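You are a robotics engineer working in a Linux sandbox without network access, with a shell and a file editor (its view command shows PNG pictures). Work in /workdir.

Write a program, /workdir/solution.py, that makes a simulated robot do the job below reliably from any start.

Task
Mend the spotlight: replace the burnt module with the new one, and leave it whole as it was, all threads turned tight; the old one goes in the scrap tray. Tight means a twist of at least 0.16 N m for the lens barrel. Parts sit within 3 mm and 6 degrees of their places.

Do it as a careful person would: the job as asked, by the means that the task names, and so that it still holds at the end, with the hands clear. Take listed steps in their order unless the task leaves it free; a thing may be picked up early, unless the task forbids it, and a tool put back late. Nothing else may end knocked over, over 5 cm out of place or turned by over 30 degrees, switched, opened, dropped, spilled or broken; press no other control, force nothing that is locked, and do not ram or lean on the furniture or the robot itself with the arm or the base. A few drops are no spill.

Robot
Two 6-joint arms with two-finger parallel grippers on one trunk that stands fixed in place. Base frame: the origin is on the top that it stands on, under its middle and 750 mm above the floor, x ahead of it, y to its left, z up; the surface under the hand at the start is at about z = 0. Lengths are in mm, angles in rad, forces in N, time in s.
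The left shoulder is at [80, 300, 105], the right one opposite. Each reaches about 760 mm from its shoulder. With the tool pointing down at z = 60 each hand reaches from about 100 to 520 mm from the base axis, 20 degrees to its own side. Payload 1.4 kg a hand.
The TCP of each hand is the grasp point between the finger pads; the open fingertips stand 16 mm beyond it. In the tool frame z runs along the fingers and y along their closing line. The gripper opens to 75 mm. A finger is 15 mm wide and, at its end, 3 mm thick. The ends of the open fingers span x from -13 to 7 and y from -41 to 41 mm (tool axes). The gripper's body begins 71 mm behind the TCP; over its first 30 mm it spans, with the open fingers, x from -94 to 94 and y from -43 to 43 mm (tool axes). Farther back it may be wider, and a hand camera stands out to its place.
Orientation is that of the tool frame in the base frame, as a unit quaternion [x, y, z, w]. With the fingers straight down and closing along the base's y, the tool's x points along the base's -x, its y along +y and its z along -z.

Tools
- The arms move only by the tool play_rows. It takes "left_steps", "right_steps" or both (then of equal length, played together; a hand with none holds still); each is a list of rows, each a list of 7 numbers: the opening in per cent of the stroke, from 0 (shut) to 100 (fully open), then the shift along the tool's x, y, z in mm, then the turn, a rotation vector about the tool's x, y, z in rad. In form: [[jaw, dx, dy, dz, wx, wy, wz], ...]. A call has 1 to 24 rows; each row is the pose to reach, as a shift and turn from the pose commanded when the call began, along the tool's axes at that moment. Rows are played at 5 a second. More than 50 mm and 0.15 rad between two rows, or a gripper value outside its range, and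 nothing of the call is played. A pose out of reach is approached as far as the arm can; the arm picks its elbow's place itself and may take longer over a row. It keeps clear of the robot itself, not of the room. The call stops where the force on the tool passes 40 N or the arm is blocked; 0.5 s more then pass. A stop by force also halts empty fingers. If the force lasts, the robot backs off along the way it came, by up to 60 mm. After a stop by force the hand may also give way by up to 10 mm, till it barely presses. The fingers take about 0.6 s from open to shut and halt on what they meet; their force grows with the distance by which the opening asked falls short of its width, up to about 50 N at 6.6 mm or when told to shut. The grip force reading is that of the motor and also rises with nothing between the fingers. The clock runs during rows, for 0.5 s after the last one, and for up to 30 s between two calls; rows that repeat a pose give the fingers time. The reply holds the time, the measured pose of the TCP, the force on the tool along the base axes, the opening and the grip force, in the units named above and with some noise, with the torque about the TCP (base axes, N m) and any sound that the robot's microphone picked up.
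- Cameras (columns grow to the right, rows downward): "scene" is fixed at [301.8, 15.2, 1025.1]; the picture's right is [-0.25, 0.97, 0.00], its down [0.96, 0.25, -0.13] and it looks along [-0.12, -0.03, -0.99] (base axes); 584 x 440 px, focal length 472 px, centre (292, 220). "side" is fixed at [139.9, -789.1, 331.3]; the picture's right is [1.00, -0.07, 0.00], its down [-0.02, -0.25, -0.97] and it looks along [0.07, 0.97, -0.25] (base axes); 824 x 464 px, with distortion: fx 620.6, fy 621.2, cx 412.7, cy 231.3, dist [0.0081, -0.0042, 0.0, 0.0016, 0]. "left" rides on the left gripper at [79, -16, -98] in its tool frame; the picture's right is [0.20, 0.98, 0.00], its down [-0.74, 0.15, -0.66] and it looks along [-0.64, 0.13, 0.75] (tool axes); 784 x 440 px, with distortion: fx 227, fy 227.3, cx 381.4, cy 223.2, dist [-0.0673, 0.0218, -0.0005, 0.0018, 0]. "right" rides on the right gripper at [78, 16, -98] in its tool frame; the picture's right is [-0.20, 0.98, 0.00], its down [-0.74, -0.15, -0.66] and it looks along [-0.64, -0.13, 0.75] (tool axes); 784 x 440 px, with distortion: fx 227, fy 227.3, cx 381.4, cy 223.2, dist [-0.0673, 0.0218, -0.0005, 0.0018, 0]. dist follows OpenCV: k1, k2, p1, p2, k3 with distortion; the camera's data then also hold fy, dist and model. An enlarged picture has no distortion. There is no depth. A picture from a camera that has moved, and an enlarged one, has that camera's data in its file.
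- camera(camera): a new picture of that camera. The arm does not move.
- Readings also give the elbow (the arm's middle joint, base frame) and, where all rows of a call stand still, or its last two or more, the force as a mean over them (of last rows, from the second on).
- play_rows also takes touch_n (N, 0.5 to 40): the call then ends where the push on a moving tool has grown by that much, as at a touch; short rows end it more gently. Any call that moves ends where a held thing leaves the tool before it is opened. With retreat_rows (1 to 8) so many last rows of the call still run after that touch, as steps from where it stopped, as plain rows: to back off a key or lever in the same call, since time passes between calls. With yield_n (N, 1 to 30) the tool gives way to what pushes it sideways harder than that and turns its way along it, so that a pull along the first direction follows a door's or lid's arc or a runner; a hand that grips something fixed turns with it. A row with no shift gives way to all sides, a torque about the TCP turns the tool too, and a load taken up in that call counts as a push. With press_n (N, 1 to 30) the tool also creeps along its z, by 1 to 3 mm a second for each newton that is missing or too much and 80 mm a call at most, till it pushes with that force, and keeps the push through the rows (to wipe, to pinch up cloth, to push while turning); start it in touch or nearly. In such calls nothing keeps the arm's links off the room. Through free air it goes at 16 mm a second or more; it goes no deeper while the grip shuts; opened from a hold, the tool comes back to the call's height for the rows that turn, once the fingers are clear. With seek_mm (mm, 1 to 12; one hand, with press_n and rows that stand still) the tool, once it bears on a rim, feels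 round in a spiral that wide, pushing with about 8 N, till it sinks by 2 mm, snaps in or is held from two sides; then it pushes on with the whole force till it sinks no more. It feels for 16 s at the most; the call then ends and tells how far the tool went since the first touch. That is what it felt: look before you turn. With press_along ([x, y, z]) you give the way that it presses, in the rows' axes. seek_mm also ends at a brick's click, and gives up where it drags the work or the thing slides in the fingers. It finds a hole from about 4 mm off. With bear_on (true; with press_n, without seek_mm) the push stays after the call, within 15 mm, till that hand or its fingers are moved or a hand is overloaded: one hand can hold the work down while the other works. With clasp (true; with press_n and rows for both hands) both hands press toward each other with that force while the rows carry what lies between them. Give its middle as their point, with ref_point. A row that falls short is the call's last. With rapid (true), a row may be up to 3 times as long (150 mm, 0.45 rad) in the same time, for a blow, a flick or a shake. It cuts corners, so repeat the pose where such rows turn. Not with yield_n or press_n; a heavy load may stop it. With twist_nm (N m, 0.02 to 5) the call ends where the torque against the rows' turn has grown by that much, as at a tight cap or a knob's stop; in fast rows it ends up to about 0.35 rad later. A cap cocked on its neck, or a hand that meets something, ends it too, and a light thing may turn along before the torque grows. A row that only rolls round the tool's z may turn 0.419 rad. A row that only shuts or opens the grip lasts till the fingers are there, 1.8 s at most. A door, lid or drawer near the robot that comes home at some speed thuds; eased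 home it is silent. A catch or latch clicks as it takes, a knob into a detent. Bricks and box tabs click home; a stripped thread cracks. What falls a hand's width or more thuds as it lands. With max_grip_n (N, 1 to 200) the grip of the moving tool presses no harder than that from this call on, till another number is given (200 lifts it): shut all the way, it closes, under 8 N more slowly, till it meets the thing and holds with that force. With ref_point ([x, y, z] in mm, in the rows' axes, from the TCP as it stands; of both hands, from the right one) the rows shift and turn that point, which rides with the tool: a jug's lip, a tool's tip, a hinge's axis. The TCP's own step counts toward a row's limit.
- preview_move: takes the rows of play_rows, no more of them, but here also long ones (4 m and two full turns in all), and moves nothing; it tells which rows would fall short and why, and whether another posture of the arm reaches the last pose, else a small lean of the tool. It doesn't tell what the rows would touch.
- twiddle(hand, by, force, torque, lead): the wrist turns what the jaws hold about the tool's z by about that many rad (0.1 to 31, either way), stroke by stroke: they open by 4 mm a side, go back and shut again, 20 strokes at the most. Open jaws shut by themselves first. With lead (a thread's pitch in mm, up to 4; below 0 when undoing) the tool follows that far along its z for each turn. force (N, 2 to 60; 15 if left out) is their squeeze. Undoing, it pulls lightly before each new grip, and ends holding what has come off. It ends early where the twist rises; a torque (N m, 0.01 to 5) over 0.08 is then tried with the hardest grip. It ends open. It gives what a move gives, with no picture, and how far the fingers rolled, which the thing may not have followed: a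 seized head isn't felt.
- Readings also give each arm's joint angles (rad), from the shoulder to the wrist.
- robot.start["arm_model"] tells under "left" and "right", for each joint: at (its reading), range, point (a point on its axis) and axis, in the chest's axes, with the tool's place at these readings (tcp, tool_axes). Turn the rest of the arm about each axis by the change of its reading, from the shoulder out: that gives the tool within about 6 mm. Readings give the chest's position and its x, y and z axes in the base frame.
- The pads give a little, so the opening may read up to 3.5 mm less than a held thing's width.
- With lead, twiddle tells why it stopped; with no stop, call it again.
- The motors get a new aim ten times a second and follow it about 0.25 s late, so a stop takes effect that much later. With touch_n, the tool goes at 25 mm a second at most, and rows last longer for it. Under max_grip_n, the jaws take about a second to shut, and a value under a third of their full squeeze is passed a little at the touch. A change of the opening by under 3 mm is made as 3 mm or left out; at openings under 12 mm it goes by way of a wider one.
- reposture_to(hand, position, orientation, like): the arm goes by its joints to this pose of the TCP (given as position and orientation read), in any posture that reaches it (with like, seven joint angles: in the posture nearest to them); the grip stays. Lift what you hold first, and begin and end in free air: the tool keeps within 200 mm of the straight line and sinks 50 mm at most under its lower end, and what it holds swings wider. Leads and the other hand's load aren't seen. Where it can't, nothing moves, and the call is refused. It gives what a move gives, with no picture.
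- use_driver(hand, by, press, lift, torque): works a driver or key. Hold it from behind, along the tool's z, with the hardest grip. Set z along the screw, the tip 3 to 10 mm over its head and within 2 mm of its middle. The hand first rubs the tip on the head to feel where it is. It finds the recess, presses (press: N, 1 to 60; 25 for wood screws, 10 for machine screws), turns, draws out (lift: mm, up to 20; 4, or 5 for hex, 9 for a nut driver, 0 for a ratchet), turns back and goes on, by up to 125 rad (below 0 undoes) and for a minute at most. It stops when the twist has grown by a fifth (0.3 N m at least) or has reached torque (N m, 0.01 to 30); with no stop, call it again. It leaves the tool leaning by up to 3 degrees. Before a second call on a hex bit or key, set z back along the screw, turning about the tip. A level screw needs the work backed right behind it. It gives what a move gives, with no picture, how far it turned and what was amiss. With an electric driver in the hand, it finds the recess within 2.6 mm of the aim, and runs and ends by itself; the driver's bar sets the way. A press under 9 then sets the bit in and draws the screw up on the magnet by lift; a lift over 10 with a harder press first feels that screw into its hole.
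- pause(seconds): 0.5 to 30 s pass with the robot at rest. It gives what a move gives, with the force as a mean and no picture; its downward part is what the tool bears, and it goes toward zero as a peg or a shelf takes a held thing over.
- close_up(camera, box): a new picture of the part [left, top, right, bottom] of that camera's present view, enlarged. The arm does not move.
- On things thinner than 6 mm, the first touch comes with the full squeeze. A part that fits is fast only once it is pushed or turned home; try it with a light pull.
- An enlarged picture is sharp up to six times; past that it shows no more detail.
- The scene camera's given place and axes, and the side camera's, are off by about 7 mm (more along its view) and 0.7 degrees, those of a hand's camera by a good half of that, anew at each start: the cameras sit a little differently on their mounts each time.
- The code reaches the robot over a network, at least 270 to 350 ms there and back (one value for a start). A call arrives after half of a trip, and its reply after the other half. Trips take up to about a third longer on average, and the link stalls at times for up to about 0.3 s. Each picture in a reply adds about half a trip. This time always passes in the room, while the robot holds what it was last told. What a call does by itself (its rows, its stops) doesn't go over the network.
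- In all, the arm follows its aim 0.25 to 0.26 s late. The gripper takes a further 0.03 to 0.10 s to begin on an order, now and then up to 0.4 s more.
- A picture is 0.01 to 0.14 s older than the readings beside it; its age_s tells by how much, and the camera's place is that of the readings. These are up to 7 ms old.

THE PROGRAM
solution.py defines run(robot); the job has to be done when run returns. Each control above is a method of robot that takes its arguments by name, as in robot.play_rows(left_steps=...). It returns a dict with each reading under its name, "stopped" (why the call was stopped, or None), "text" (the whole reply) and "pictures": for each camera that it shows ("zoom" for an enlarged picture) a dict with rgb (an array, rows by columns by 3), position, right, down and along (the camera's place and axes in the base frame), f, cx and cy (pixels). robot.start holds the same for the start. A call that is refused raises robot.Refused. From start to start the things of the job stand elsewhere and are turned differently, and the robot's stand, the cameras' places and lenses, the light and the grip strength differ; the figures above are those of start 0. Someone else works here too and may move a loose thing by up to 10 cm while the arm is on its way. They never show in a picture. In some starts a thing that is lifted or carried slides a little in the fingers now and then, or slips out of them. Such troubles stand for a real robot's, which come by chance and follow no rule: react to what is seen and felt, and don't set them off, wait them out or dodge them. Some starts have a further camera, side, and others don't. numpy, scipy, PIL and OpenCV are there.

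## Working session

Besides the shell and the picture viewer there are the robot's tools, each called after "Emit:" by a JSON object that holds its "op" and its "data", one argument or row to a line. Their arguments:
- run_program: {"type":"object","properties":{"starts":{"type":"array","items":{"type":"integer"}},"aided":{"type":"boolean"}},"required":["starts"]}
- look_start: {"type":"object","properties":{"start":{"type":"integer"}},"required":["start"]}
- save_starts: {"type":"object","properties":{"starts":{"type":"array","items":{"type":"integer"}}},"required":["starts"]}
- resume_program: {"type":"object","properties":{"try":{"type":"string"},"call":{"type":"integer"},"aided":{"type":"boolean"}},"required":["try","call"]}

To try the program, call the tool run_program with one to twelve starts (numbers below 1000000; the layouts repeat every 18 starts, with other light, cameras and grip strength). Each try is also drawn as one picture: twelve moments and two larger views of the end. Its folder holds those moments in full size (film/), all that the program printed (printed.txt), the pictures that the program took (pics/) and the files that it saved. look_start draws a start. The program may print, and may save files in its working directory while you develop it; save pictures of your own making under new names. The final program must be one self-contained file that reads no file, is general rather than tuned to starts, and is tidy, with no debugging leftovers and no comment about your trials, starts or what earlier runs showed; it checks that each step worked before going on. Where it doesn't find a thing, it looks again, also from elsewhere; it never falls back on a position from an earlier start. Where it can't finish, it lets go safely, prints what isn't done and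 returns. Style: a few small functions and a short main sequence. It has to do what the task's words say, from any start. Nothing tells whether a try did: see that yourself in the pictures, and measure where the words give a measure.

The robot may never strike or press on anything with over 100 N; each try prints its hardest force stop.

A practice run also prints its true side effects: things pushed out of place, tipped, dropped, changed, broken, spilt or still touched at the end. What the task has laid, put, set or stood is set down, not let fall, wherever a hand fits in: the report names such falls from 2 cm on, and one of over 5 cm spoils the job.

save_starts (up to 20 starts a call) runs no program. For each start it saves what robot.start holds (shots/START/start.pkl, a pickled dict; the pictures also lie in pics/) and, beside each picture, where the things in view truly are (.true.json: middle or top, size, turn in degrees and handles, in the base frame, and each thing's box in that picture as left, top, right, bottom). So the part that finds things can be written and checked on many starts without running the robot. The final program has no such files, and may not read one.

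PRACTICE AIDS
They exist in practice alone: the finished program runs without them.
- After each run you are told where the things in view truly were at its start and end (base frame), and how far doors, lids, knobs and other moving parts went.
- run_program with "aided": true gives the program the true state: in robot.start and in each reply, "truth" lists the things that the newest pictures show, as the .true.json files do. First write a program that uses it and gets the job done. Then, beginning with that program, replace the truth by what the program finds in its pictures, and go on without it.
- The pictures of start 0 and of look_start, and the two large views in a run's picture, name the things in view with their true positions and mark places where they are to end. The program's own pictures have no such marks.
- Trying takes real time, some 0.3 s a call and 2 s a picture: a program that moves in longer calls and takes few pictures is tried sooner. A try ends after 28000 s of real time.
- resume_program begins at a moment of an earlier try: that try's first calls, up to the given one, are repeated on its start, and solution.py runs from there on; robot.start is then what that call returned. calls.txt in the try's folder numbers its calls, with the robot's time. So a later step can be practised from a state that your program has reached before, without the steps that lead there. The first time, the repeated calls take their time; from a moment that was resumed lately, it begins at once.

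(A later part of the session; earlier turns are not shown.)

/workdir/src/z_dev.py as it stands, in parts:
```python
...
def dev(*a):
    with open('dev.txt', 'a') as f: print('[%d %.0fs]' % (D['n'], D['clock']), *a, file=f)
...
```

```bash
cd /workdir && cat > after.sh <<'E'
#!/bin/bash
# after.sh RUN_startS pattern count : condensed log after the last drop
grep -E "DROPPED at|TROUBLE|see |newcomer|plan |STEP|out of reach" /workdir/runs/$1/dev.txt | tac | sed "/${2:-DROPPED at}/q" | tac | cut -c1-${4:-150} | head -${3:-30}
E
chmod +x after.sh; for s in 100 101 108 109; do echo == $s; ./after.sh 051_start$s 'DROPPED at' $((s==101?50:s==108?34:12)); done
```

```text
== 100
[79 783s] DROPPED at [ 355.85 -134.43  118.43]
[79 783s] TROUBLE DROPPED
[80 804s] see new module 0.63 [5.8 8.4 5.4] [  1.2   0.4 -50.9]  TRUE [392.0, -195.0] yaw 129.0 tilt 180 z 0.0
[82 840s] see new module 0.44 [-9.9 -5.2 -0.9] [ -0.4   0.4 -19.7] at [-9.9 -5.2 73.1] [ -0.4   0.4 -19.7] TRUE [392.0, -195.0] yaw 129.0 tilt 180 z 0
[82 840s] newcomer 20.375198 [ 388. -200.    0.]
[83 857s] see new module 0.62 [ 1.3 -3.4  4.8] [  0.4   0.3 -54.5]  TRUE [392.0, -195.0] yaw 129.0 tilt 180 z 0.0
[84 893s] see new module 0.05 [ 5.4  3.4 11.4] [-11.4  22.1 124.4]  TRUE [392.0, -195.0] yaw 129.0 tilt 180 z 0.0
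[85 904s] see new module 0.32 [ 29.1 -17.7  34.7] [ -4.  -10.5  -1.6]  TRUE [392.0, -195.0] yaw 129.0 tilt 180 z 0.0
[86 918s] see new module 0.37 [ 8.1 12.  37.1] [ 17.6   5.3 135.7]  TRUE [392.0, -195.0] yaw 129.0 tilt 180 z 0.0
[87 932s] see new module 0.35 [-0.6 24.  51.7] [ 31.2 -11.1  -6.7]  TRUE [392.0, -195.0] yaw 129.0 tilt 180 z 0.0
[88 947s] see new module 0.27 [  6.8 -20.8   4.2] [-24.   12.  132.6]  TRUE [392.0, -195.0] yaw 129.0 tilt 180 z 0.0
[89 957s] see new module 0.20 [ 13.3 -19.8  45.4] [-27.9  35.  141.2]  TRUE [392.0, -195.0] yaw 129.0 tilt 180 z 0.0
== 101
[37 274s] DROPPED at [286.42 167.24 121.31]
[37 274s] TROUBLE DROPPED
[38 291s] see burnt module 0.76 [ 9.3 -7.6 14.9] [ 26.3 -29.5  86.9]  TRUE [258.0, 102.0] yaw 81.0 tilt 144 z -7.0
[38 291s] plan burnt module [(-0.17, 'left', 249, 20), (-0.42, 'left', 249, 30), (-0.48, 'right', 69, 20)]
[39 326s] see burnt module 0.68 [ 2.6 -0.9 -2.5] [-0.8 -0.6  0.8]  TRUE [258.0, 102.0] yaw 81.0 tilt 144 z -7.0
[40 332s] see burnt module 0.65 [-3.7 -0.3 -0. ] [ 0.3  0.5 -1. ]  TRUE [258.0, 102.0] yaw 81.0 tilt 144 z -7.0
[41 332s] see burnt module 0.50 [-3.4 -0.7  0.3] [ 1.3 -0.8 -2.5]  TRUE [258.0, 102.0] yaw 81.0 tilt 144 z -7.0
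[41 332s] TROUBLE the burnt module is not where it should be
[42 357s] see burnt module 0.74 [ 9.3 -7.5 14.8] [ 26.4 -29.4  86.4]  TRUE [258.0, 102.0] yaw 81.0 tilt 144 z -7.0
[42 357s] plan burnt module [(-0.02, 'left', 249, 20), (-0.36, 'left', 249, 30), (-0.49, 'right', 69, 20)]
[43 393s] see burnt module 0.71 [ 2.7 -1.1 -2.7] [-0.6 -0.1 -0.1]  TRUE [258.0, 102.0] yaw 81.0 tilt 144 z -7.0
[44 399s] see burnt module 0.51 [ -5.1 -10.3  -8. ] [-0.   0.6 -0.5]  TRUE [258.0, 102.0] yaw 81.0 tilt 144 z -7.0
[45 399s] see burnt module 0.60 [-4.5 -7.5 -5.7] [ 7.6 -0.4 -1.3]  TRUE [258.0, 102.0] yaw 81.0 tilt 144 z -7.0
[45 399s] TROUBLE the burnt module is not where it should be
[46 424s] see burnt module 0.73 [ 9.5 -7.5 15. ] [ 26.4 -29.4  86.6]  TRUE [258.0, 102.0] yaw 81.0 tilt 144 z -7.0
[46 424s] plan burnt module [(0.02, 'left', 249, 20), (-0.17, 'left', 249, 30), (-0.49, 'right', 69, 20)]
[47 460s] see burnt module 0.66 [ 2.9 -1.2 -2.6] [-0.8 -0.8  0.7]  TRUE [258.0, 102.0] yaw 81.0 tilt 144 z -7.0
[48 466s] see burnt module 0.58 [-4.1 -0.2  0.2] [ 0.3  0.7 -1.2]  TRUE [258.0, 102.0] yaw 81.0 tilt 144 z -7.0
[49 466s] see burnt module 0.69 [-4.  -0.4  0.2] [ 0.4  0.9 -1.4]  TRUE [258.0, 102.0] yaw 81.0 tilt 144 z -7.0
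[50 472s] see burnt module 0.63 [-1.2 -0.1  0.3] [ 0.2  0.2 -0.5]  TRUE [258.0, 102.0] yaw 81.0 tilt 144 z -7.0
[51 472s] see burnt module 0.38 [  2.7 -22.4 -13.3] [  0.8  42.6 -61.7]  TRUE [258.0, 102.0] yaw 81.0 tilt 144 z -7.0
[51 472s] TROUBLE the burnt module is not where it should be
[52 498s] see burnt module 0.74 [ 9.4 -7.5 14.6] [ 26.3 -29.6  86.9]  TRUE [258.0, 102.0] yaw 81.0 tilt 144 z -7.0
[52 498s] plan burnt module [(-0.09, 'left', 249, 20), (-0.27, 'right', 69, 20), (-0.4, 'left', 249, 30)]
[53 533s] see burnt module 0.70 [ 2.7 -1.3 -2.4] [-0.8 -0.7  0.8]  TRUE [258.0, 102.0] yaw 81.0 tilt 144 z -7.0
[54 539s] see burnt module 0.50 [ -4.8 -11.9  -9.4] [ 0.1  0.5 -0.3]  TRUE [258.0, 102.0] yaw 81.0 tilt 144 z -7.0
[55 539s] see burnt module 0.54 [-4.  -6.1 -4.6] [ 7.1 -0.2 -1.3]  TRUE [258.0, 102.0] yaw 81.0 tilt 144 z -7.0
[55 539s] TROUBLE the burnt module is not where it should be
[56 564s] see burnt module 0.75 [ 9.4 -7.3 14.7] [ 26.3 -29.8  87.3]  TRUE [258.0, 102.0] yaw 81.0 tilt 144 z -7.0
[56 564s] plan burnt module [(-0.11, 'left', 249, 20), (-0.15, 'right', 69, 20), (-0.17, 'left', 249, 30)]
[57 600s] see burnt module 0.69 [ 2.6 -1.2 -2.3] [-0.8 -0.  -0. ]  TRUE [258.0, 102.0] yaw 81.0 tilt 144 z -7.0
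[58 606s] see burnt module 0.61 [-3.6 -0.3  0.1] [ 0.2  0.7 -1.5]  TRUE [258.0, 102.0] yaw 81.0 tilt 144 z -7.0
[59 606s] see burnt module 0.69 [-3.5 -0.7 -0.1] [ 0.2 -0.1 -0.1]  TRUE [258.0, 102.0] yaw 81.0 tilt 144 z -7.0
[60 612s] see burnt module 0.67 [-1.   0.2  0.7] [ 0.2  0.5 -0.8]  TRUE [258.0, 102.0] yaw 81.0 tilt 144 z -7.0
[61 612s] see burnt module 0.64 [-0.9 -0.   0.6] [ 0.3 -0.1 -0. ]  TRUE [258.0, 102.0] yaw 81.0 tilt 144 z -7.0
[62 624s] see burnt module 0.84 [ 1.5 -0.8 -1. ] [-7.1  0.1 -1.1]  TRUE [258.0, 102.0] yaw 80.0 tilt 150 z 17.0
[63 634s] see burnt module 0.88 [ 0.3 -0.2 -0.1] [ 0.  0. -0.]  TRUE [175.0, -130.0] yaw 147.0 tilt 168 z 39.0
[64 640s] see burnt module 0.89 [-0.1  0.1  0. ] [0.  0.  0.1]  TRUE [176.0, -130.0] yaw 147.0 tilt 168 z -3.0
[65 644s] see burnt module 0.86 [ 0.1 -0.  -0. ] [ 0.  0. -0.]  TRUE [175.0, -125.0] yaw 147.0 tilt 166 z 15.0
[66 649s] see burnt module 0.89 [-0.1  0.1  0. ] [ 0.  -0.   0.1]  TRUE [175.0, -126.0] yaw 147.0 tilt 167 z -3.0
[67 653s] see burnt module 0.90 [ 0.1 -0.  -0. ] [0. 0. 0.]  TRUE [175.0, -125.0] yaw 147.0 tilt 166 z 15.0
[68 658s] see burnt module 0.89 [-0.  0.  0.] [-0. -0. -0.]  TRUE [175.0, -127.0] yaw 147.0 tilt 167 z 29.0
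[69 664s] see burnt module 0.91 [-0.1  0.   0. ] [ 0.  -0.   0.1]  TRUE [176.0, -130.0] yaw 146.0 tilt 168 z -2.0
[70 668s] see burnt module 0.89 [ 0.1 -0.  -0. ] [-0. -0. -0.]  TRUE [175.0, -126.0] yaw 146.0 tilt 167 z 16.0
[71 673s] see burnt module 0.89 [-0.1  0.   0. ] [ 0.  0. -0.]  TRUE [176.0, -130.0] yaw 146.0 tilt 169 z -2.0
[72 677s] see burnt module 0.90 [ 0.1 -0.  -0. ] [ 0. -0. -0.]  TRUE [176.0, -127.0] yaw 146.0 tilt 167 z 17.0
[73 682s] see burnt module 0.90 [-0.1  0.   0. ] [ 0. -0. -0.]  TRUE [176.0, -132.0] yaw 146.0 tilt 169 z -2.0
[73 686s] TROUBLE the burnt module does not come to rest at its place
[74 710s] see burnt module 0.88 [ 0.  0. -0.] [ 0.1 -0.  -0. ]  TRUE [207.0, -139.0] yaw 166.0 tilt 168 z 37.0
[75 715s] see burnt module 0.90 [-0.1  0.   0. ] [ 0.  0. -0.]  TRUE [209.0, -137.0] yaw 166.0 tilt 168 z -3.0
== 108
[21 189s] DROPPED at [277.    74.14 187.16]
[21 189s] TROUBLE DROPPED
[23 207s] see lens barrel 0.31 [  1.6  11.8 -34.1] [ -2.6  -9.1 -64.8] at [ 1.6 11.8 33.9] [ -2.6  -9.1 -64.8] TRUE [414.0, 168.0] yaw 150.0 tilt 90 z
[23 207s] newcomer 31.968998 [390. 168.   0.]
[24 222s] see lens barrel 0.86 [-32.6 -20.   -7.2] [-0.4  0.1 20.8]  TRUE [414.0, 168.0] yaw 150.0 tilt 90 z -6.0
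[24 238s] plan lens barrel [(0.75, 'left', -59, 20), (0.72, 'left', -89, 20), (0.7, 'left', -44, 20)]
[28 258s] see lens barrel 0.00 [0. 0. 0.] [-0. -0.  0.] at [ 0.  0. 62.] [-0. -0.  0.] TRUE [414.0, 168.0] yaw 150.0 tilt 90 z -6.0
[28 258s] TROUBLE the lens barrel is not where it should be
[30 279s] see lens barrel 0.27 [-17.7  24.9 -17.4] [ -1.1  -6.9 -65.9] at [-17.7  24.9  50.6] [ -1.1  -6.9 -65.9] TRUE [414.0, 168.0] yaw 150.0 tilt 9
[30 279s] newcomer 2.0 [142.  14.   0.]
[31 294s] see lens barrel 0.74 [-29.6 -16.3 -11.9] [ 3.3 -2.4 20.5]  TRUE [414.0, 168.0] yaw 150.0 tilt 90 z -6.0
[31 316s] plan lens barrel [(0.84, 'left', -59, 20), (0.76, 'left', -44, 20), (0.76, 'left', -74, 20)]
[35 335s] see lens barrel 0.00 [0. 0. 0.] [ 0. -0. -0.] at [ 0.  0. 62.] [ 0. -0. -0.] TRUE [414.0, 168.0] yaw 150.0 tilt 90 z -6.0
[35 335s] TROUBLE the lens barrel is not where it should be
[37 357s] see lens barrel 0.30 [ 15.2  17.5 -39.1] [ 13.1 -14.  -20.5] at [15.2 17.5 28.9] [ 13.1 -14.  -20.5] TRUE [414.0, 168.0] yaw 150.0 tilt 90 z
[37 357s] newcomer 2.0 [146.   6.   0.]
[38 373s] see lens barrel 0.57 [-15.5 -16.7  38.4] [ 39.4  18.4 149.5]  TRUE [414.0, 168.0] yaw 150.0 tilt 90 z -6.0
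[39 391s] see lens barrel 0.47 [-28.1  -8.4  13.5] [-2.5  0.7 -6.8]  TRUE [414.0, 168.0] yaw 150.0 tilt 90 z -6.0
[40 410s] see lens barrel 0.52 [ -5.8 -18.1  12.8] [-1.2 -1.5 -3.6]  TRUE [414.0, 168.0] yaw 150.0 tilt 90 z -6.0
[41 430s] see lens barrel 0.50 [13.9  1.6 14.5] [-1.  -0.6  2.4]  TRUE [414.0, 168.0] yaw 150.0 tilt 90 z -6.0
[42 451s] see lens barrel 0.53 [ 6.  12.3 15.4] [-0.4 -0.4  3.1]  TRUE [414.0, 168.0] yaw 150.0 tilt 90 z -6.0
[43 473s] see lens barrel 0.40 [-11.5  34.6 -23.9] [ 37.7 -14.6 112.3]  TRUE [414.0, 168.0] yaw 150.0 tilt 90 z -6.0
[44 490s] see lens barrel 0.51 [  0.4  40.1 -12.9] [ -17.8    2.9 -146.7]  TRUE [414.0, 168.0] yaw 150.0 tilt 90 z -6.0
[45 506s] see lens barrel 0.55 [-35.    9.3  -7.8] [  2.9  -4.7 -26.4]  TRUE [414.0, 168.0] yaw 150.0 tilt 90 z -6.0
[47 546s] TROUBLE the lens barrel is not to be found
[49 557s] see lens barrel 0.30 [-15.8  24.8 -15.3] [ -0.1  -8.8 -65.7] at [-15.8  24.8  52.7] [ -0.1  -8.8 -65.7] TRUE [414.0, 168.0] yaw 150.0 tilt 9
[49 557s] newcomer 2.8 [146.   6.   0.]
[50 572s] see lens barrel 0.55 [-17.8  -9.7  38.6] [ 40.3  17.7 151.9]  TRUE [414.0, 168.0] yaw 150.0 tilt 90 z -6.0
[51 591s] see lens barrel 0.54 [-27.2  -7.3  13.2] [-0.9 -0.6 -6.4]  TRUE [414.0, 168.0] yaw 150.0 tilt 90 z -6.0
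[52 610s] see lens barrel 0.52 [ -5.9 -17.9  13.2] [-1.4 -1.4 -3.6]  TRUE [414.0, 168.0] yaw 150.0 tilt 90 z -6.0
[53 630s] see lens barrel 0.53 [12.2  1.9 14.6] [-0.9 -0.3  2.4]  TRUE [414.0, 168.0] yaw 150.0 tilt 90 z -6.0
[54 651s] see lens barrel 0.54 [ 5.3 12.6 13.6] [-0.3 -0.4  3.2]  TRUE [414.0, 168.0] yaw 150.0 tilt 90 z -6.0
[55 672s] see lens barrel 0.42 [-11.3  34.1 -23. ] [ 38.2 -13.8 112.4]  TRUE [414.0, 168.0] yaw 150.0 tilt 90 z -6.0
[56 689s] see lens barrel 0.51 [  7.7  45.2 -16.9] [10.   3.6  7.1]  TRUE [414.0, 168.0] yaw 150.0 tilt 90 z -6.0
== 109
[32 323s] DROPPED at [188.07 141.94 124.39]
[32 323s] TROUBLE DROPPED
[33 346s] see burnt module 0.92 [10.8 -7.7 -0.2] [  2.6  -1.3 128.7]  TRUE [190.0, 26.0] yaw -47.0 tilt 0 z 0.0
[33 358s] plan burnt module [(-0.33, 'left', -112, 20), (-0.5, 'left', -112, 30), (-0.53, 'left', -112, 10)]
[35 372s] see burnt module 0.98 [11.9 -7.9  1.8] [ -1.9   1.9 -45.1]  TRUE [190.0, 26.0] yaw -47.0 tilt 0 z 0.0
[36 376s] see burnt module 0.99 [2.6 0.1 0.7] [0.  0.  0.4]  TRUE [190.0, 26.0] yaw -47.0 tilt 0 z 0.0
[37 379s] see burnt module 0.93 [ 0.3 -0.3  0.1] [-0.  -0.1  0.1]  TRUE [190.0, 26.0] yaw -47.0 tilt 0 z 0.0
[38 392s] see burnt module 0.99 [-4.9  4.1  0.4] [-0.2 -0.1 -2.2]  TRUE [184.0, 32.0] yaw -49.0 tilt 0 z 20.0
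[40 404s] see burnt module 0.92 [ 0.   0.  -0.1] [ 0.1 -0.1  0. ]  TRUE [203.0, 134.0] yaw -16.0 tilt 3 z 47.0
[41 409s] see burnt module 0.97 [-0.   0.1  0.1] [ 0.  0. -0.]  TRUE [204.0, 135.0] yaw -16.0 tilt 3 z 4.0
[42 413s] see burnt module 0.99 [-1.5 -1.1 -0.7] [-1.4  1.9 -0. ]  TRUE [203.0, 134.0] yaw -16.0 tilt 0 z 4.0
[42 413s] STEP put_on new module
```

```bash
cd /workdir && ls && wc -l src/*.py && cat build.sh
```

```text
__pycache__
after.sh
body.py
build.sh
dev.txt
e10.py
e11.py
e12.py
e13.py
e14.py
e15.py
e16.py
e17.py
e18.py
e19.py
e20.py
e21.py
e5.py
e6.py
e7.py
e8.py
e9.py
ed.py
exp_drop.py
exp_tail.py
geo.py
kin.py
lib1.py
lying.pkl
models.py
mont.py
old
pics
rep.sh
res.sh
runs
s1.py
s10.py
s11.py
s12.py
s13.py
s14.py
s15.py
s16.py
s17.py
s18.py
s19.py
s2.py
s20.py
s21.py
s22.py
s23.py
s3.py
s4.py
s5.py
s6.py
s7.py
s8.py
s9.py
shots
slips.py
solution.py
src
start0
t8.py
t_back.py
t_bore.py
t_lean.py
t_lie.py
t_lie2.py
t_slid.py
t_up.py
tools.py
tr.sh
trk.py
v
x1.py
x2.py
x3.py
x3a.py
   80 src/a_geom.py
  256 src/b_edges.py
  210 src/c_arm.py
  348 src/d_bench.py
  485 src/e_job.py
   53 src/z_dev.py
 1432 total
#!/bin/bash
# build.sh dev|final
cd /workdir
if [ "$1" = final ]; then cat src/[a-y]_*.py | grep -v '#DEV' > solution.py; else cat src/*.py > solution.py; fi
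python3 -m py_compile solution.py && wc -l solution.py
```

```bash
cd /workdir && cat src/e_job.py
```

```text
# ---------------------------------------------------------------- the work

class Job(Bench):
    def use(self, arm):
        """Bring an arm into service, with the other one out of its way."""
        if self.arm not in (None, arm):
            self.rest(self.arm)
        self.arm = arm
        for swing in (0.7, 0.3, 1.1, 0.0):
            if not arm.calibrated:
                self.rest(arm, swing)
                arm.open()
                arm.calibrate()
        if not arm.calibrated:
            raise Trouble(f"the {arm.side} camera does not show the fingers clearly")

    def place_of(self, part):
        return self.arm.where() @ self.grasp if part is self.held else part.pose

    def screens(self, but=None):
        """The fingers and what they hold, as cylinders in the camera's frame."""
        screens, part = self.arm.finger_screens(), self.held
        if part and part is not but:
            screens.append((inv(self.arm.mount) @ self.grasp, part.radius + 1.5, -1, part.height))
        return screens

    def spotlight_shape(self, eye):
        edges = body_shape(eye)
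        for part in self.stack:
            edges = past(edges, eye, part.radius + 1.5, part.seat + 0.5, part.seat + part.height + 4)
        return edges

    def fix(self, shot=None, span=0.25):
        """Teach the arm where it is, from the spotlight's body."""
        arm, body = self.arm, self.body
        if shot is None:
            shot = arm.picture(apply(body.pose, np.vstack([body.hull, rim(85, 25)[:, :3]])), 38)
        places = [body.pose] + [body.pose @ upright(step) for step in rim(25, 0, n=6)[:, :3]]
        T, share = shot.find_any(inv(shot.pose) @ places, self.spotlight_shape, span, self.screens(), 80)
        true_pose = body.pose @ inv(arm.mount @ T)
        surprise = gap(true_pose, arm.where())
        dev_draw(T)  #DEV
        dev('fix %.2f' % share, fmt(surprise))  #DEV
        if share < 0.55 or norm(surprise[:3]) > 60 or norm(surprise[3:]) > 0.2:
            raise Trouble("the spotlight is not where it was")
        arm.learn(true_pose)

    def mishaps(self, part):
        """Other poses that a part may have taken: slid and tipped in the fingers, or fallen over."""
        if part is self.held:
            slid = [upright(-share * part.height * UP) @ self.place_of(part) for share in (0.25, 0.5)]
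            return slid + [self.arm.where() @ pose(rot([0, tip, 0]), 6 * UP) @ self.grasp
                           for tip in (0.2, -0.2, 0.45, -0.45)]
        if self.lost_at is None:
            return []
        ways = [(0.38, k * np.pi / 4) for k in range(8)]
        if part.pose[2, 3] < 10:
            ways += [(tilt, k * np.pi / 6) for tilt in (0.75, 1.15) for k in range(12)]
        if part.pose[2, 3] < 10 and part in self.tubes:
            ways[8:8] = [(np.pi / 2, k * np.pi / 12) for k in np.arange(-5.5, 6)]
        return [part.leaning(part.pose[:3, 3], *way) for way in ways]

    def measure(self, shot, part, span):
        """Fit a part to a picture; give its pose and the share of its edges that were met."""
        screens, camera = self.screens(but=part), self.arm.where() @ self.arm.mount
        guesses = inv(camera) @ ([self.place_of(part)] + self.mishaps(part))
        reach, astray = 20 if part is self.held else 55, not self.on_body(self.place_of(part))
        if astray:
            screens.append((inv(camera) @ self.body.pose, 40, PLATE_TOP, 70))
        T, share = shot.find_any(guesses, part.shape, span, screens, reach)
        if part not in self.tubes:
            T = shot.spin(T, holes_shape, np.radians(np.arange(-90, 90, 4)))
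            T, share = shot.fit(T, part.shape, screens, widths=(8, 5, 3, 2, 2))
        if part.fallen and astray and share <= GOOD_FIT and part is not self.new:
            other, plain = shot.find_any(guesses, part.plain_shape, span, screens, reach)
            T, share = max((T, share), (other, 0.92 * plain), key=itemgetter(1))    # plain fits come easy
        dev_draw(T)  #DEV
        return camera @ T, share

    def possible(self, part, T):
        """No part sinks into the spotlight, and none floats unless it is held."""
        if self.on_body(self.place_of(part)):
            return T[2, 3] > part.seat - 6
        ground = PLATE_TOP * (square_reach(T[:3, 3], self.body.pose) < 80)
        return part is self.held or -18 < part.lowest(T)[2] < ground + 18

    def observe(self, part, spans=(0.04, 0.2)):
        """Measure a part's pose; over the spotlight, measure the spotlight in the same picture."""
        arm, points = self.arm, apply(self.place_of(part), part.hull)
        on_body = self.on_body(self.place_of(part))
        if part is self.held and not arm.holds(part):
            raise Trouble(f"the {part.name} is no longer in the fingers")
        if part is self.held and self.lean_needed() < CROSSWISE:    # the camera would look down its bore
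            part.pose = self.place_of(part)
            return None
        if on_body:
            points = np.vstack([points, apply(self.body.pose, rim(39, 59)[:, :3])])
        for span in spans:
            shot = arm.picture(points, 200 * span)
            if on_body:
                self.fix(shot, span)
            seen, share = self.measure(shot, part, span)
            dev('see %s %.2f' % (part.name, share), fmt(gap(seen, self.place_of(part))), 'at ' + fmt(gap(seen, at_height(self.body.pose, 0))) if on_body else '', dev_truth(part.name))  #DEV
            if share > (0.7 if span < 0.1 else 0.63) and self.possible(part, seen):
                part.pose = seen
                if part is self.held:
                    self.grasp = inv(arm.where()) @ seen
                return shot
        if part in self.loose + self.stack[-1:]:
            self.lose(part, part.pose)
        raise Trouble(f"the {part.name} is not where it should be")

    def hover(self, part, way=None):
        """Bring the open hand over a part, above all loose things, and look at it."""
        hull = apply(part.pose, part.hull)
        point = np.r_[hull[:, :2].mean(0), max(*hull[:, 2], self.barrel.height - 6) + FINGER_REACH + 18]
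        arm, heading, lean = way or self.lookout(point)
        self.use(arm)
        arm.open(2 * part.radius + 22)
        arm.travel(hand_pose(point, heading, lean), self.clear_height())
        if self.on_body(part.pose):
            self.fix()
        self.observe(part, (0.2,))

    def reach_for(self, part, arm, heading, lean):
        """Bring the open fingers round a part, looking at it on the way."""
        self.hover(part, (arm, heading, lean))
        goal = lambda rise: hand_pose(apply(part.pose, part.grip_z * UP) + rise * UP, heading, lean)
        for rise in (part.height - part.grip_z + FINGER_REACH + 6, 4):
            arm.shift(gap(goal(rise), arm.where()), 4)
            self.observe(part)
        arm.creep(goal(0), 1.5, 1.3)
        arm.shift(gap(arm.reading, arm.command) / 2)    # unstrained joints stay put as the fingers shut

    def grip(self, part):
        self.arm.shut(part.grip_n)
        if not self.arm.holds(part):
            raise Trouble(f"the fingers did not close on the {part.name}")

    def lift(self, part):
        """Raise the gripped part straight up and see that it came along.
        One that hangs by the fingertips is put back on the table for a better grip."""
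        arm, origin = self.arm, part.pose
        z = self.clear_height(part) if part in self.stack else origin[2, 3] + part.grip_z + 25
        (self.stack if part in self.stack else self.loose).remove(part)
        self.held, self.grasp = part, inv(arm.where()) @ origin
        arm.play(arm.line(arm.command, arm.aim(at_height(arm.where(), z)), 8))
        self.observe(part)
        if inv(self.grasp)[2, 3] > part.grip_z + 10 and origin[2, 3] < 10:
            self.lower(origin, part.pose[2, 3], 9)
            raise Trouble(f"the {part.name} slid in the fingers")

    def take(self, part, target=None, keyed=False, leans=LEANS):
        """Pick a part up, in a way that suits putting it at the target."""
        if keyed:
            place = part.pose[:3, 3]
            self.hover(part, self.plan(part, target))
            part.pose = upright(place, yaw_of(part.pose))
        self.reach_for(part, *self.plan(part, target, keyed, leans))
        self.grip(part)
        self.lift(part)

    def lean_needed(self):
        """The lean of the hand at which the held part is upright."""
        hand = inv(self.grasp)
        return np.arctan2(-hand[2, 0], -hand[2, 2])

    def placing(self, place, keyed=False):
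        """How easily the held part gets to a place, from what height, and its pose there.
        That is upright, as far as the hand can make up for its tipping in the fingers."""
        part, hand, needed = self.held, inv(self.grasp), self.lean_needed()
        lean, height = np.clip(needed, 0.12, FAR_FORWARD), self.clear_height(part)
        if needed < CROSSWISE:
            lean, height = FAR_BACK, 100    # the hand can lean back only when it is low
        tipped = pose(rot((needed - lean) * hand[:3, 1]))
        tipped = at_height(tipped, -part.lowest(tipped)[2])
        turned = yaw_of(place) + yaw_of(hand)
        ease, heading = self.best_heading(self.arm, place[:3, 3] + (tipped @ hand)[2, 3] * UP, lean,
                                          height, (turned, turned + np.pi) if keyed else None)
        return ease, height, upright(place[:3, 3], heading - yaw_of(hand)) @ tipped

    def carry(self, place, z, keyed=False):
        """Carry the held part to a height over a place; give the pose that it is to have there."""
        arm, clear = self.arm, self.clear_height(self.held)
        ease, height, goal = self.placing(place, keyed)
        if ease <= 0:
            raise Trouble(f"the {arm.side} hand cannot bring the {self.held.name} to its place")
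        if height < clear:
            over = place[:3, 3] + height * UP
            arm.travel(hand_pose(over, self.best_heading(arm, over, LEANS[0], clear)[1], LEANS[0]), clear)
        arm.travel(at_height(goal, z + goal[2, 3] - place[2, 3]) @ inv(self.grasp), height)
        return goal

    def steer(self, goal, tolerance):
        """Bring the held part to a pose in free air."""
        for _ in range(4):
            self.observe(self.held)
            miss = gap(goal, self.held.pose)
            dev('   miss', fmt(miss))  #DEV
            if norm(miss[:2]) < tolerance and abs(miss[2]) < 3 + tolerance and norm(miss[3:]) < 0.03:
                return
            self.arm.creep(goal @ inv(self.grasp), 0.8 * tolerance, 2.5 + tolerance)

    def lower(self, goal, above, tolerance):
        """Lower the held part from a height until it rests at the goal, and let go of it there."""
        arm, part = self.arm, self.held
        for _ in range(5):
            self.steer(at_height(goal, above), tolerance)
            touched = arm.shift((goal[2, 3] - part.pose[2, 3] - 35) * UP, 3, touch_n=5)
            self.observe(part)
            if touched and part.pose[2, 3] < goal[2, 3] + 1 + 1.6 * tolerance:
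                break
            arm.shift((above - part.pose[2, 3]) * UP, 8)
        else:
            raise Trouble(f"the {part.name} does not come to rest at its place")
        self.let_go()

    def let_go(self):
        """Open the fingers, draw them up clear of the part, and see that it stays."""
        arm, part, self.held = self.arm, self.held, None
        part.pose = part.settled(part.pose)
        (self.stack if self.on_body(part.pose) else self.loose).append(part)
        arm.open(2 * part.radius + 16)
        arm.shift((part.height - part.grip_z + FINGER_REACH + 12) * UP)
        self.observe(part)

    def set_down(self, place):
        goal = self.carry(place, 48)
        self.lower(goal, 48 + goal[2, 3] - place[2, 3], 9)

    def set_aside(self, arms=None):
        """Set the held part down at a free spot that suits the hand and, by preference, the arms."""
        for place in self.free_spots(arms or [self.arm]):
            if self.placing(place)[0] > 0.2 + 0.15 * self.setbacks * self.chance.random() ** 3:
                return self.set_down(place)
        raise Trouble(f"there is no room to set the {self.held.name} down")

    def upturned(self, tube):
        """The barrel's open end is black, unlike its lens.
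        The cup's underside is an even grey, unlike its mottled mirror."""
        self.hover(tube)
        shot = self.observe(tube)
        ring = apply(inv(shot.pose) @ tube.pose, rim(15.5, tube.height)[:, :3])
        greys = shot.sample(shot.pixels(ring)[None]).mean(-1)
        dev('upturned', abs(np.diff(np.log(greys + 5))).mean(), greys.mean() / shot.image.mean())  #DEV
        if tube is self.barrel:
            return greys.mean() < 0.2 * shot.image.mean()
        return abs(np.diff(np.log(greys + 5))).mean() < 0.04

    def turn_over(self, tube):
        """Right a tube in the open, by two quarter turns from new grips.
        The hand tips it most of the way each time, and its weight does the rest."""
        self.take(tube)
        self.set_aside()
        self.take(tube, leans=[FAR_FORWARD])
        self.grasp = tube.end_for_end(self.grasp)
        self.set_aside()
        self.take(tube)
        self.set_aside()

    def sweep(self, lean):
        """The headings between which the hand can turn the barrel: up to 110 degrees apart."""
        arm, barrel = self.arm, self.barrel
        point, height = barrel.pose[:3, 3] + barrel.grip_z * UP, self.clear_height(barrel)
        headings = arm.bearing(barrel.pose) + 0.16 * np.arange(-9, 10)
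        easy = [self.ease(arm, point, heading, lean, height) > 0.3 for heading in headings]
        spans = [(b - a - 0.1 * abs(a + b - 18), headings[a], headings[b])
                 for a in range(19) for b in range(a + 2, min(a + 13, 19)) if all(easy[a:b + 1])]
        if not spans:
            raise Trouble("there is no room to turn the lens barrel")
        return max(spans)[1:]

    def stroke(self, start, end, lean, rise, turn=0.12, **options):
        """Turn the hand about the spotlight's axis, at the height of the barrel's grip."""
        arm, barrel = self.arm, self.barrel
        point = self.body.pose[:3, 3] + (barrel.pose[2, 3] + barrel.grip_z) * UP
        commands = [arm.aim(hand_pose(point + rise * t * UP, start + (end - start) * t, lean))
                    for t in np.linspace(0, 1, int(abs(end - start) / turn) + 2)[1:]]
        return arm.play(commands + commands[-1:], **options)

    def strokes(self, way):
        """Undo (1) or do up (-1) the barrel. After the first grip and after each stroke, tell whether
        it has run against a stop."""
        barrel = self.barrel
        arm, _, lean = self.plan(barrel)
        self.use(arm)
        start, end = self.sweep(lean)[::way]
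        dev('sweep', np.degrees([start, end]))  #DEV
        for heading in ((start + end) / 2, end):
            arm.travel(hand_pose(self.body.pose[:3, 3] + 155 * UP, heading, lean), 155)
            self.fix()
        self.reach_for(barrel, arm, start, lean)
        rise = PITCH * (end - start) / (2 * np.pi)
        self.grip(barrel)
        yield False
        for _ in range(int(5 * PITCH / max(abs(rise), 0.1))):
            if way > 0:
                limit = TIGHT if barrel.pose[2, 3] > THREAD_TOP - 1 else 1.5
                stopped = self.stroke(start, end, lean, rise, twist_nm=limit)
            else:
                turn = 0.12 if barrel.pose[2, 3] > barrel.seat + 1.5 else 0.03
                stopped = self.stroke(start, end, lean, rise - 2, turn, twist_nm=TIGHT - 0.05)
            self.observe(barrel)
            yield stopped
            arm.open()
            self.stroke(yaw_of(arm.where()), start, lean, 0)
            self.grip(barrel)
        raise Trouble("the lens barrel's thread does not come to its end")

    def unscrew(self):
        """Undo the barrel until it follows a light pull, and lift it off."""
        barrel = self.barrel
        for _ in self.strokes(1):
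            if barrel.pose[2, 3] > THREAD_TOP - 1:
                self.arm.shift(9 * UP)
                self.observe(barrel)
                if barrel.pose[2, 3] > THREAD_TOP + 1.5:
                    return self.lift(barrel)
                self.arm.shift(-9 * UP)

    def resists(self):
        """Twist the gripped barrel on in small steps: does it stand the twist that counts as tight?"""
        for _ in range(12):
            self.arm.shift(np.r_[0, 0, 0, -0.02 * UP])
            if self.arm.twist > TIGHT:
                return True
        return False

    def find_pins(self):
        """Turn the frame of the square body so that its x axis runs through the pins."""
        body, point = self.body, self.body.pose[:3, 3] + 115 * UP
        arm, heading, lean = self.lookout(point)
        self.use(arm)
        arm.travel(hand_pose(point, heading, lean), self.clear_height())
        self.fix()
        shot = arm.picture(apply(body.pose, rim(24, 77)[:, :3]))
        body.pose = shot.pose @ shot.spin(inv(shot.pose) @ body.pose, pins_shape, (0, np.pi / 2))

    # The steps. Each may be begun again from whatever state a setback has left.

    def take_off(self, part):
        if part in self.stack:
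            self.unscrew() if part is self.barrel else self.take(part)
            self.set_aside()

    def scrap(self, part):
        if part in self.stack or not self.in_tray[cell_of(part.pose)]:
            self.take(part, self.tray.pose)
            self.carry(self.tray.pose, 95)
            floor = find_tray(self.arm.picture(apply(self.tray.pose, rim(140, 20)[:, :3])))
            if floor is None:
                raise Trouble("the scrap tray is not where it was")
            self.set_down(floor)

    def seat_of(self, part):
        return at_height(self.body.pose, THREAD_TOP if part is self.barrel else part.seat)

    def sits(self, part):
        return norm(gap(part.pose, self.seat_of(part))[:3]) < 2.5

    def put_on(self, part):
        self.take_off(part)
        under, keyed = {self.cup: self.new, self.barrel: self.cup}.get(part), part is self.new
        if under and self.setbacks:
            self.hover(under)
        if under and not self.sits(under):
            self.put_on(under)
        if keyed:
            self.find_pins()
        elif part.fallen and self.upturned(part):
            self.turn_over(part)
            raise Trouble(f"the {part.name} was upside down")
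        self.take(part, self.seat_of(part), keyed)
        goal = self.carry(self.seat_of(part), self.top() + 4 + part.height / 2, keyed)
        self.fix()
        self.lower(goal, self.top() + 6, 0.6)
        if not self.sits(part):
            raise Trouble(f"the {part.name} does not sit right")

    def screw_on(self, barrel):
        self.put_on(barrel)
        for stopped in self.strokes(-1):
            if stopped and barrel.pose[2, 3] < barrel.seat + 1 and self.resists():
                return self.arm.open()

    # Setbacks

    def recover(self):
        """See whether the hand still holds its part, and let go of anything else."""
        arm, part = self.arm, self.held
        if arm:
            arm.note(self.robot.pause(seconds=1))
            if part and not arm.holds(part):
                self.lose(part, self.place_of(part))
            if not self.held:
                arm.open(arm.opening + 16)
                self.rest(arm)
                arm.forget()

    def landings(self, part):
        """Where a part may have come down: on the table, on the spotlight, or on its foot plate."""
        part.pose = upright(self.lost_at)
        sightings = self.sightings(find_part, part, self.taken)
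        yield next(sightings)
        yield self.seat_of(part)
        yield find_newcomer(self.scene, self.was_bare & ~self.taken, self.lost_at)
        for point in rim(58, PLATE_TOP, n=8)[:, :3]:
            yield self.body.pose @ upright(point)
        yield from sightings

    def seek(self, part):
        """Find a missing part, and pick it up if it has tipped or has landed on the foot plate."""
        for place in self.landings(part):
            if place is not None:
                part.pose = place
                with suppress(Trouble):
                    if not (part is self.burnt and self.in_tray[cell_of(place)]):
                        self.hover(part)
                    break
        else:
            raise Trouble(f"the {part.name} is not to be found")
        self.lost_at = None
        on_plate = not self.on_body(part.pose) and square_reach(part.pose[:3, 3], self.body.pose) < 70
        if not self.on_body(part.pose):
            self.loose.append(self.stack.pop())
        self.clutter = self.clutter[norm(self.clutter[:, :2] - place[:2, 3], axis=1) > 55]
        if on_plate or tilt_of(part.pose) > 0.15:
            self.take(part)

    def make_room(self, part):
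        """Move away what lies so close to a part that it may hinder the hand."""
        for other in [other for other in self.loose if other is not part]:
            if norm(gap(other.pose, part.pose)[:2]) < 100 and not self.in_tray[cell_of(other.pose)]:
                self.take(other)
                self.set_aside()

    def take_stock(self):
        """Empty the hand, and make sure where everything is."""
        if not self.held or self.setbacks > 1:
            self.survey()
        while self.held or self.lost_at is not None:
            if not self.held:
                self.seek(self.stack[-1])
            if self.held:
                self.set_aside(self.arms)
            self.survey()

    def attempt(self, step, part):
        """Do a step, over again after each setback; tell whether it worked in the end."""
        dev('STEP', step.__name__, part.name)  #DEV
        for self.setbacks in range(8):
            try:
                if self.setbacks:
                    self.recover()
                self.take_stock()
                if self.setbacks > 1:
                    self.make_room(part)
                step(part)
                return True
            except (Trouble, self.robot.Refused) as trouble:
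                dev('TROUBLE', trouble)  #DEV
                print(f"Setback: {trouble}")
        return False

    def give_up(self):
        """Take the arm aside, and there put down what it may still hold."""
        with suppress(Trouble, self.robot.Refused):
            self.recover()
            if self.held:
                self.rest(self.arm)
            if self.held and self.arm.shift(-180 * UP, 4, touch_n=5):
                self.arm.open()
                self.arm.shift(80 * UP)


def run(robot):
    job = Job(robot)
    steps = [(job.take_off, job.barrel), (job.take_off, job.cup), (job.scrap, job.burnt),
             (job.put_on, job.new), (job.put_on, job.cup), (job.screw_on, job.barrel),
             (job.scrap, job.burnt)]    # the last step only makes sure of it
    while steps and job.attempt(*steps[0]):
        steps.pop(0)
    if steps:
        job.give_up()
        print("Not done:", ", ".join(f"{step.__name__} {part.name}" for step, part in steps))
```

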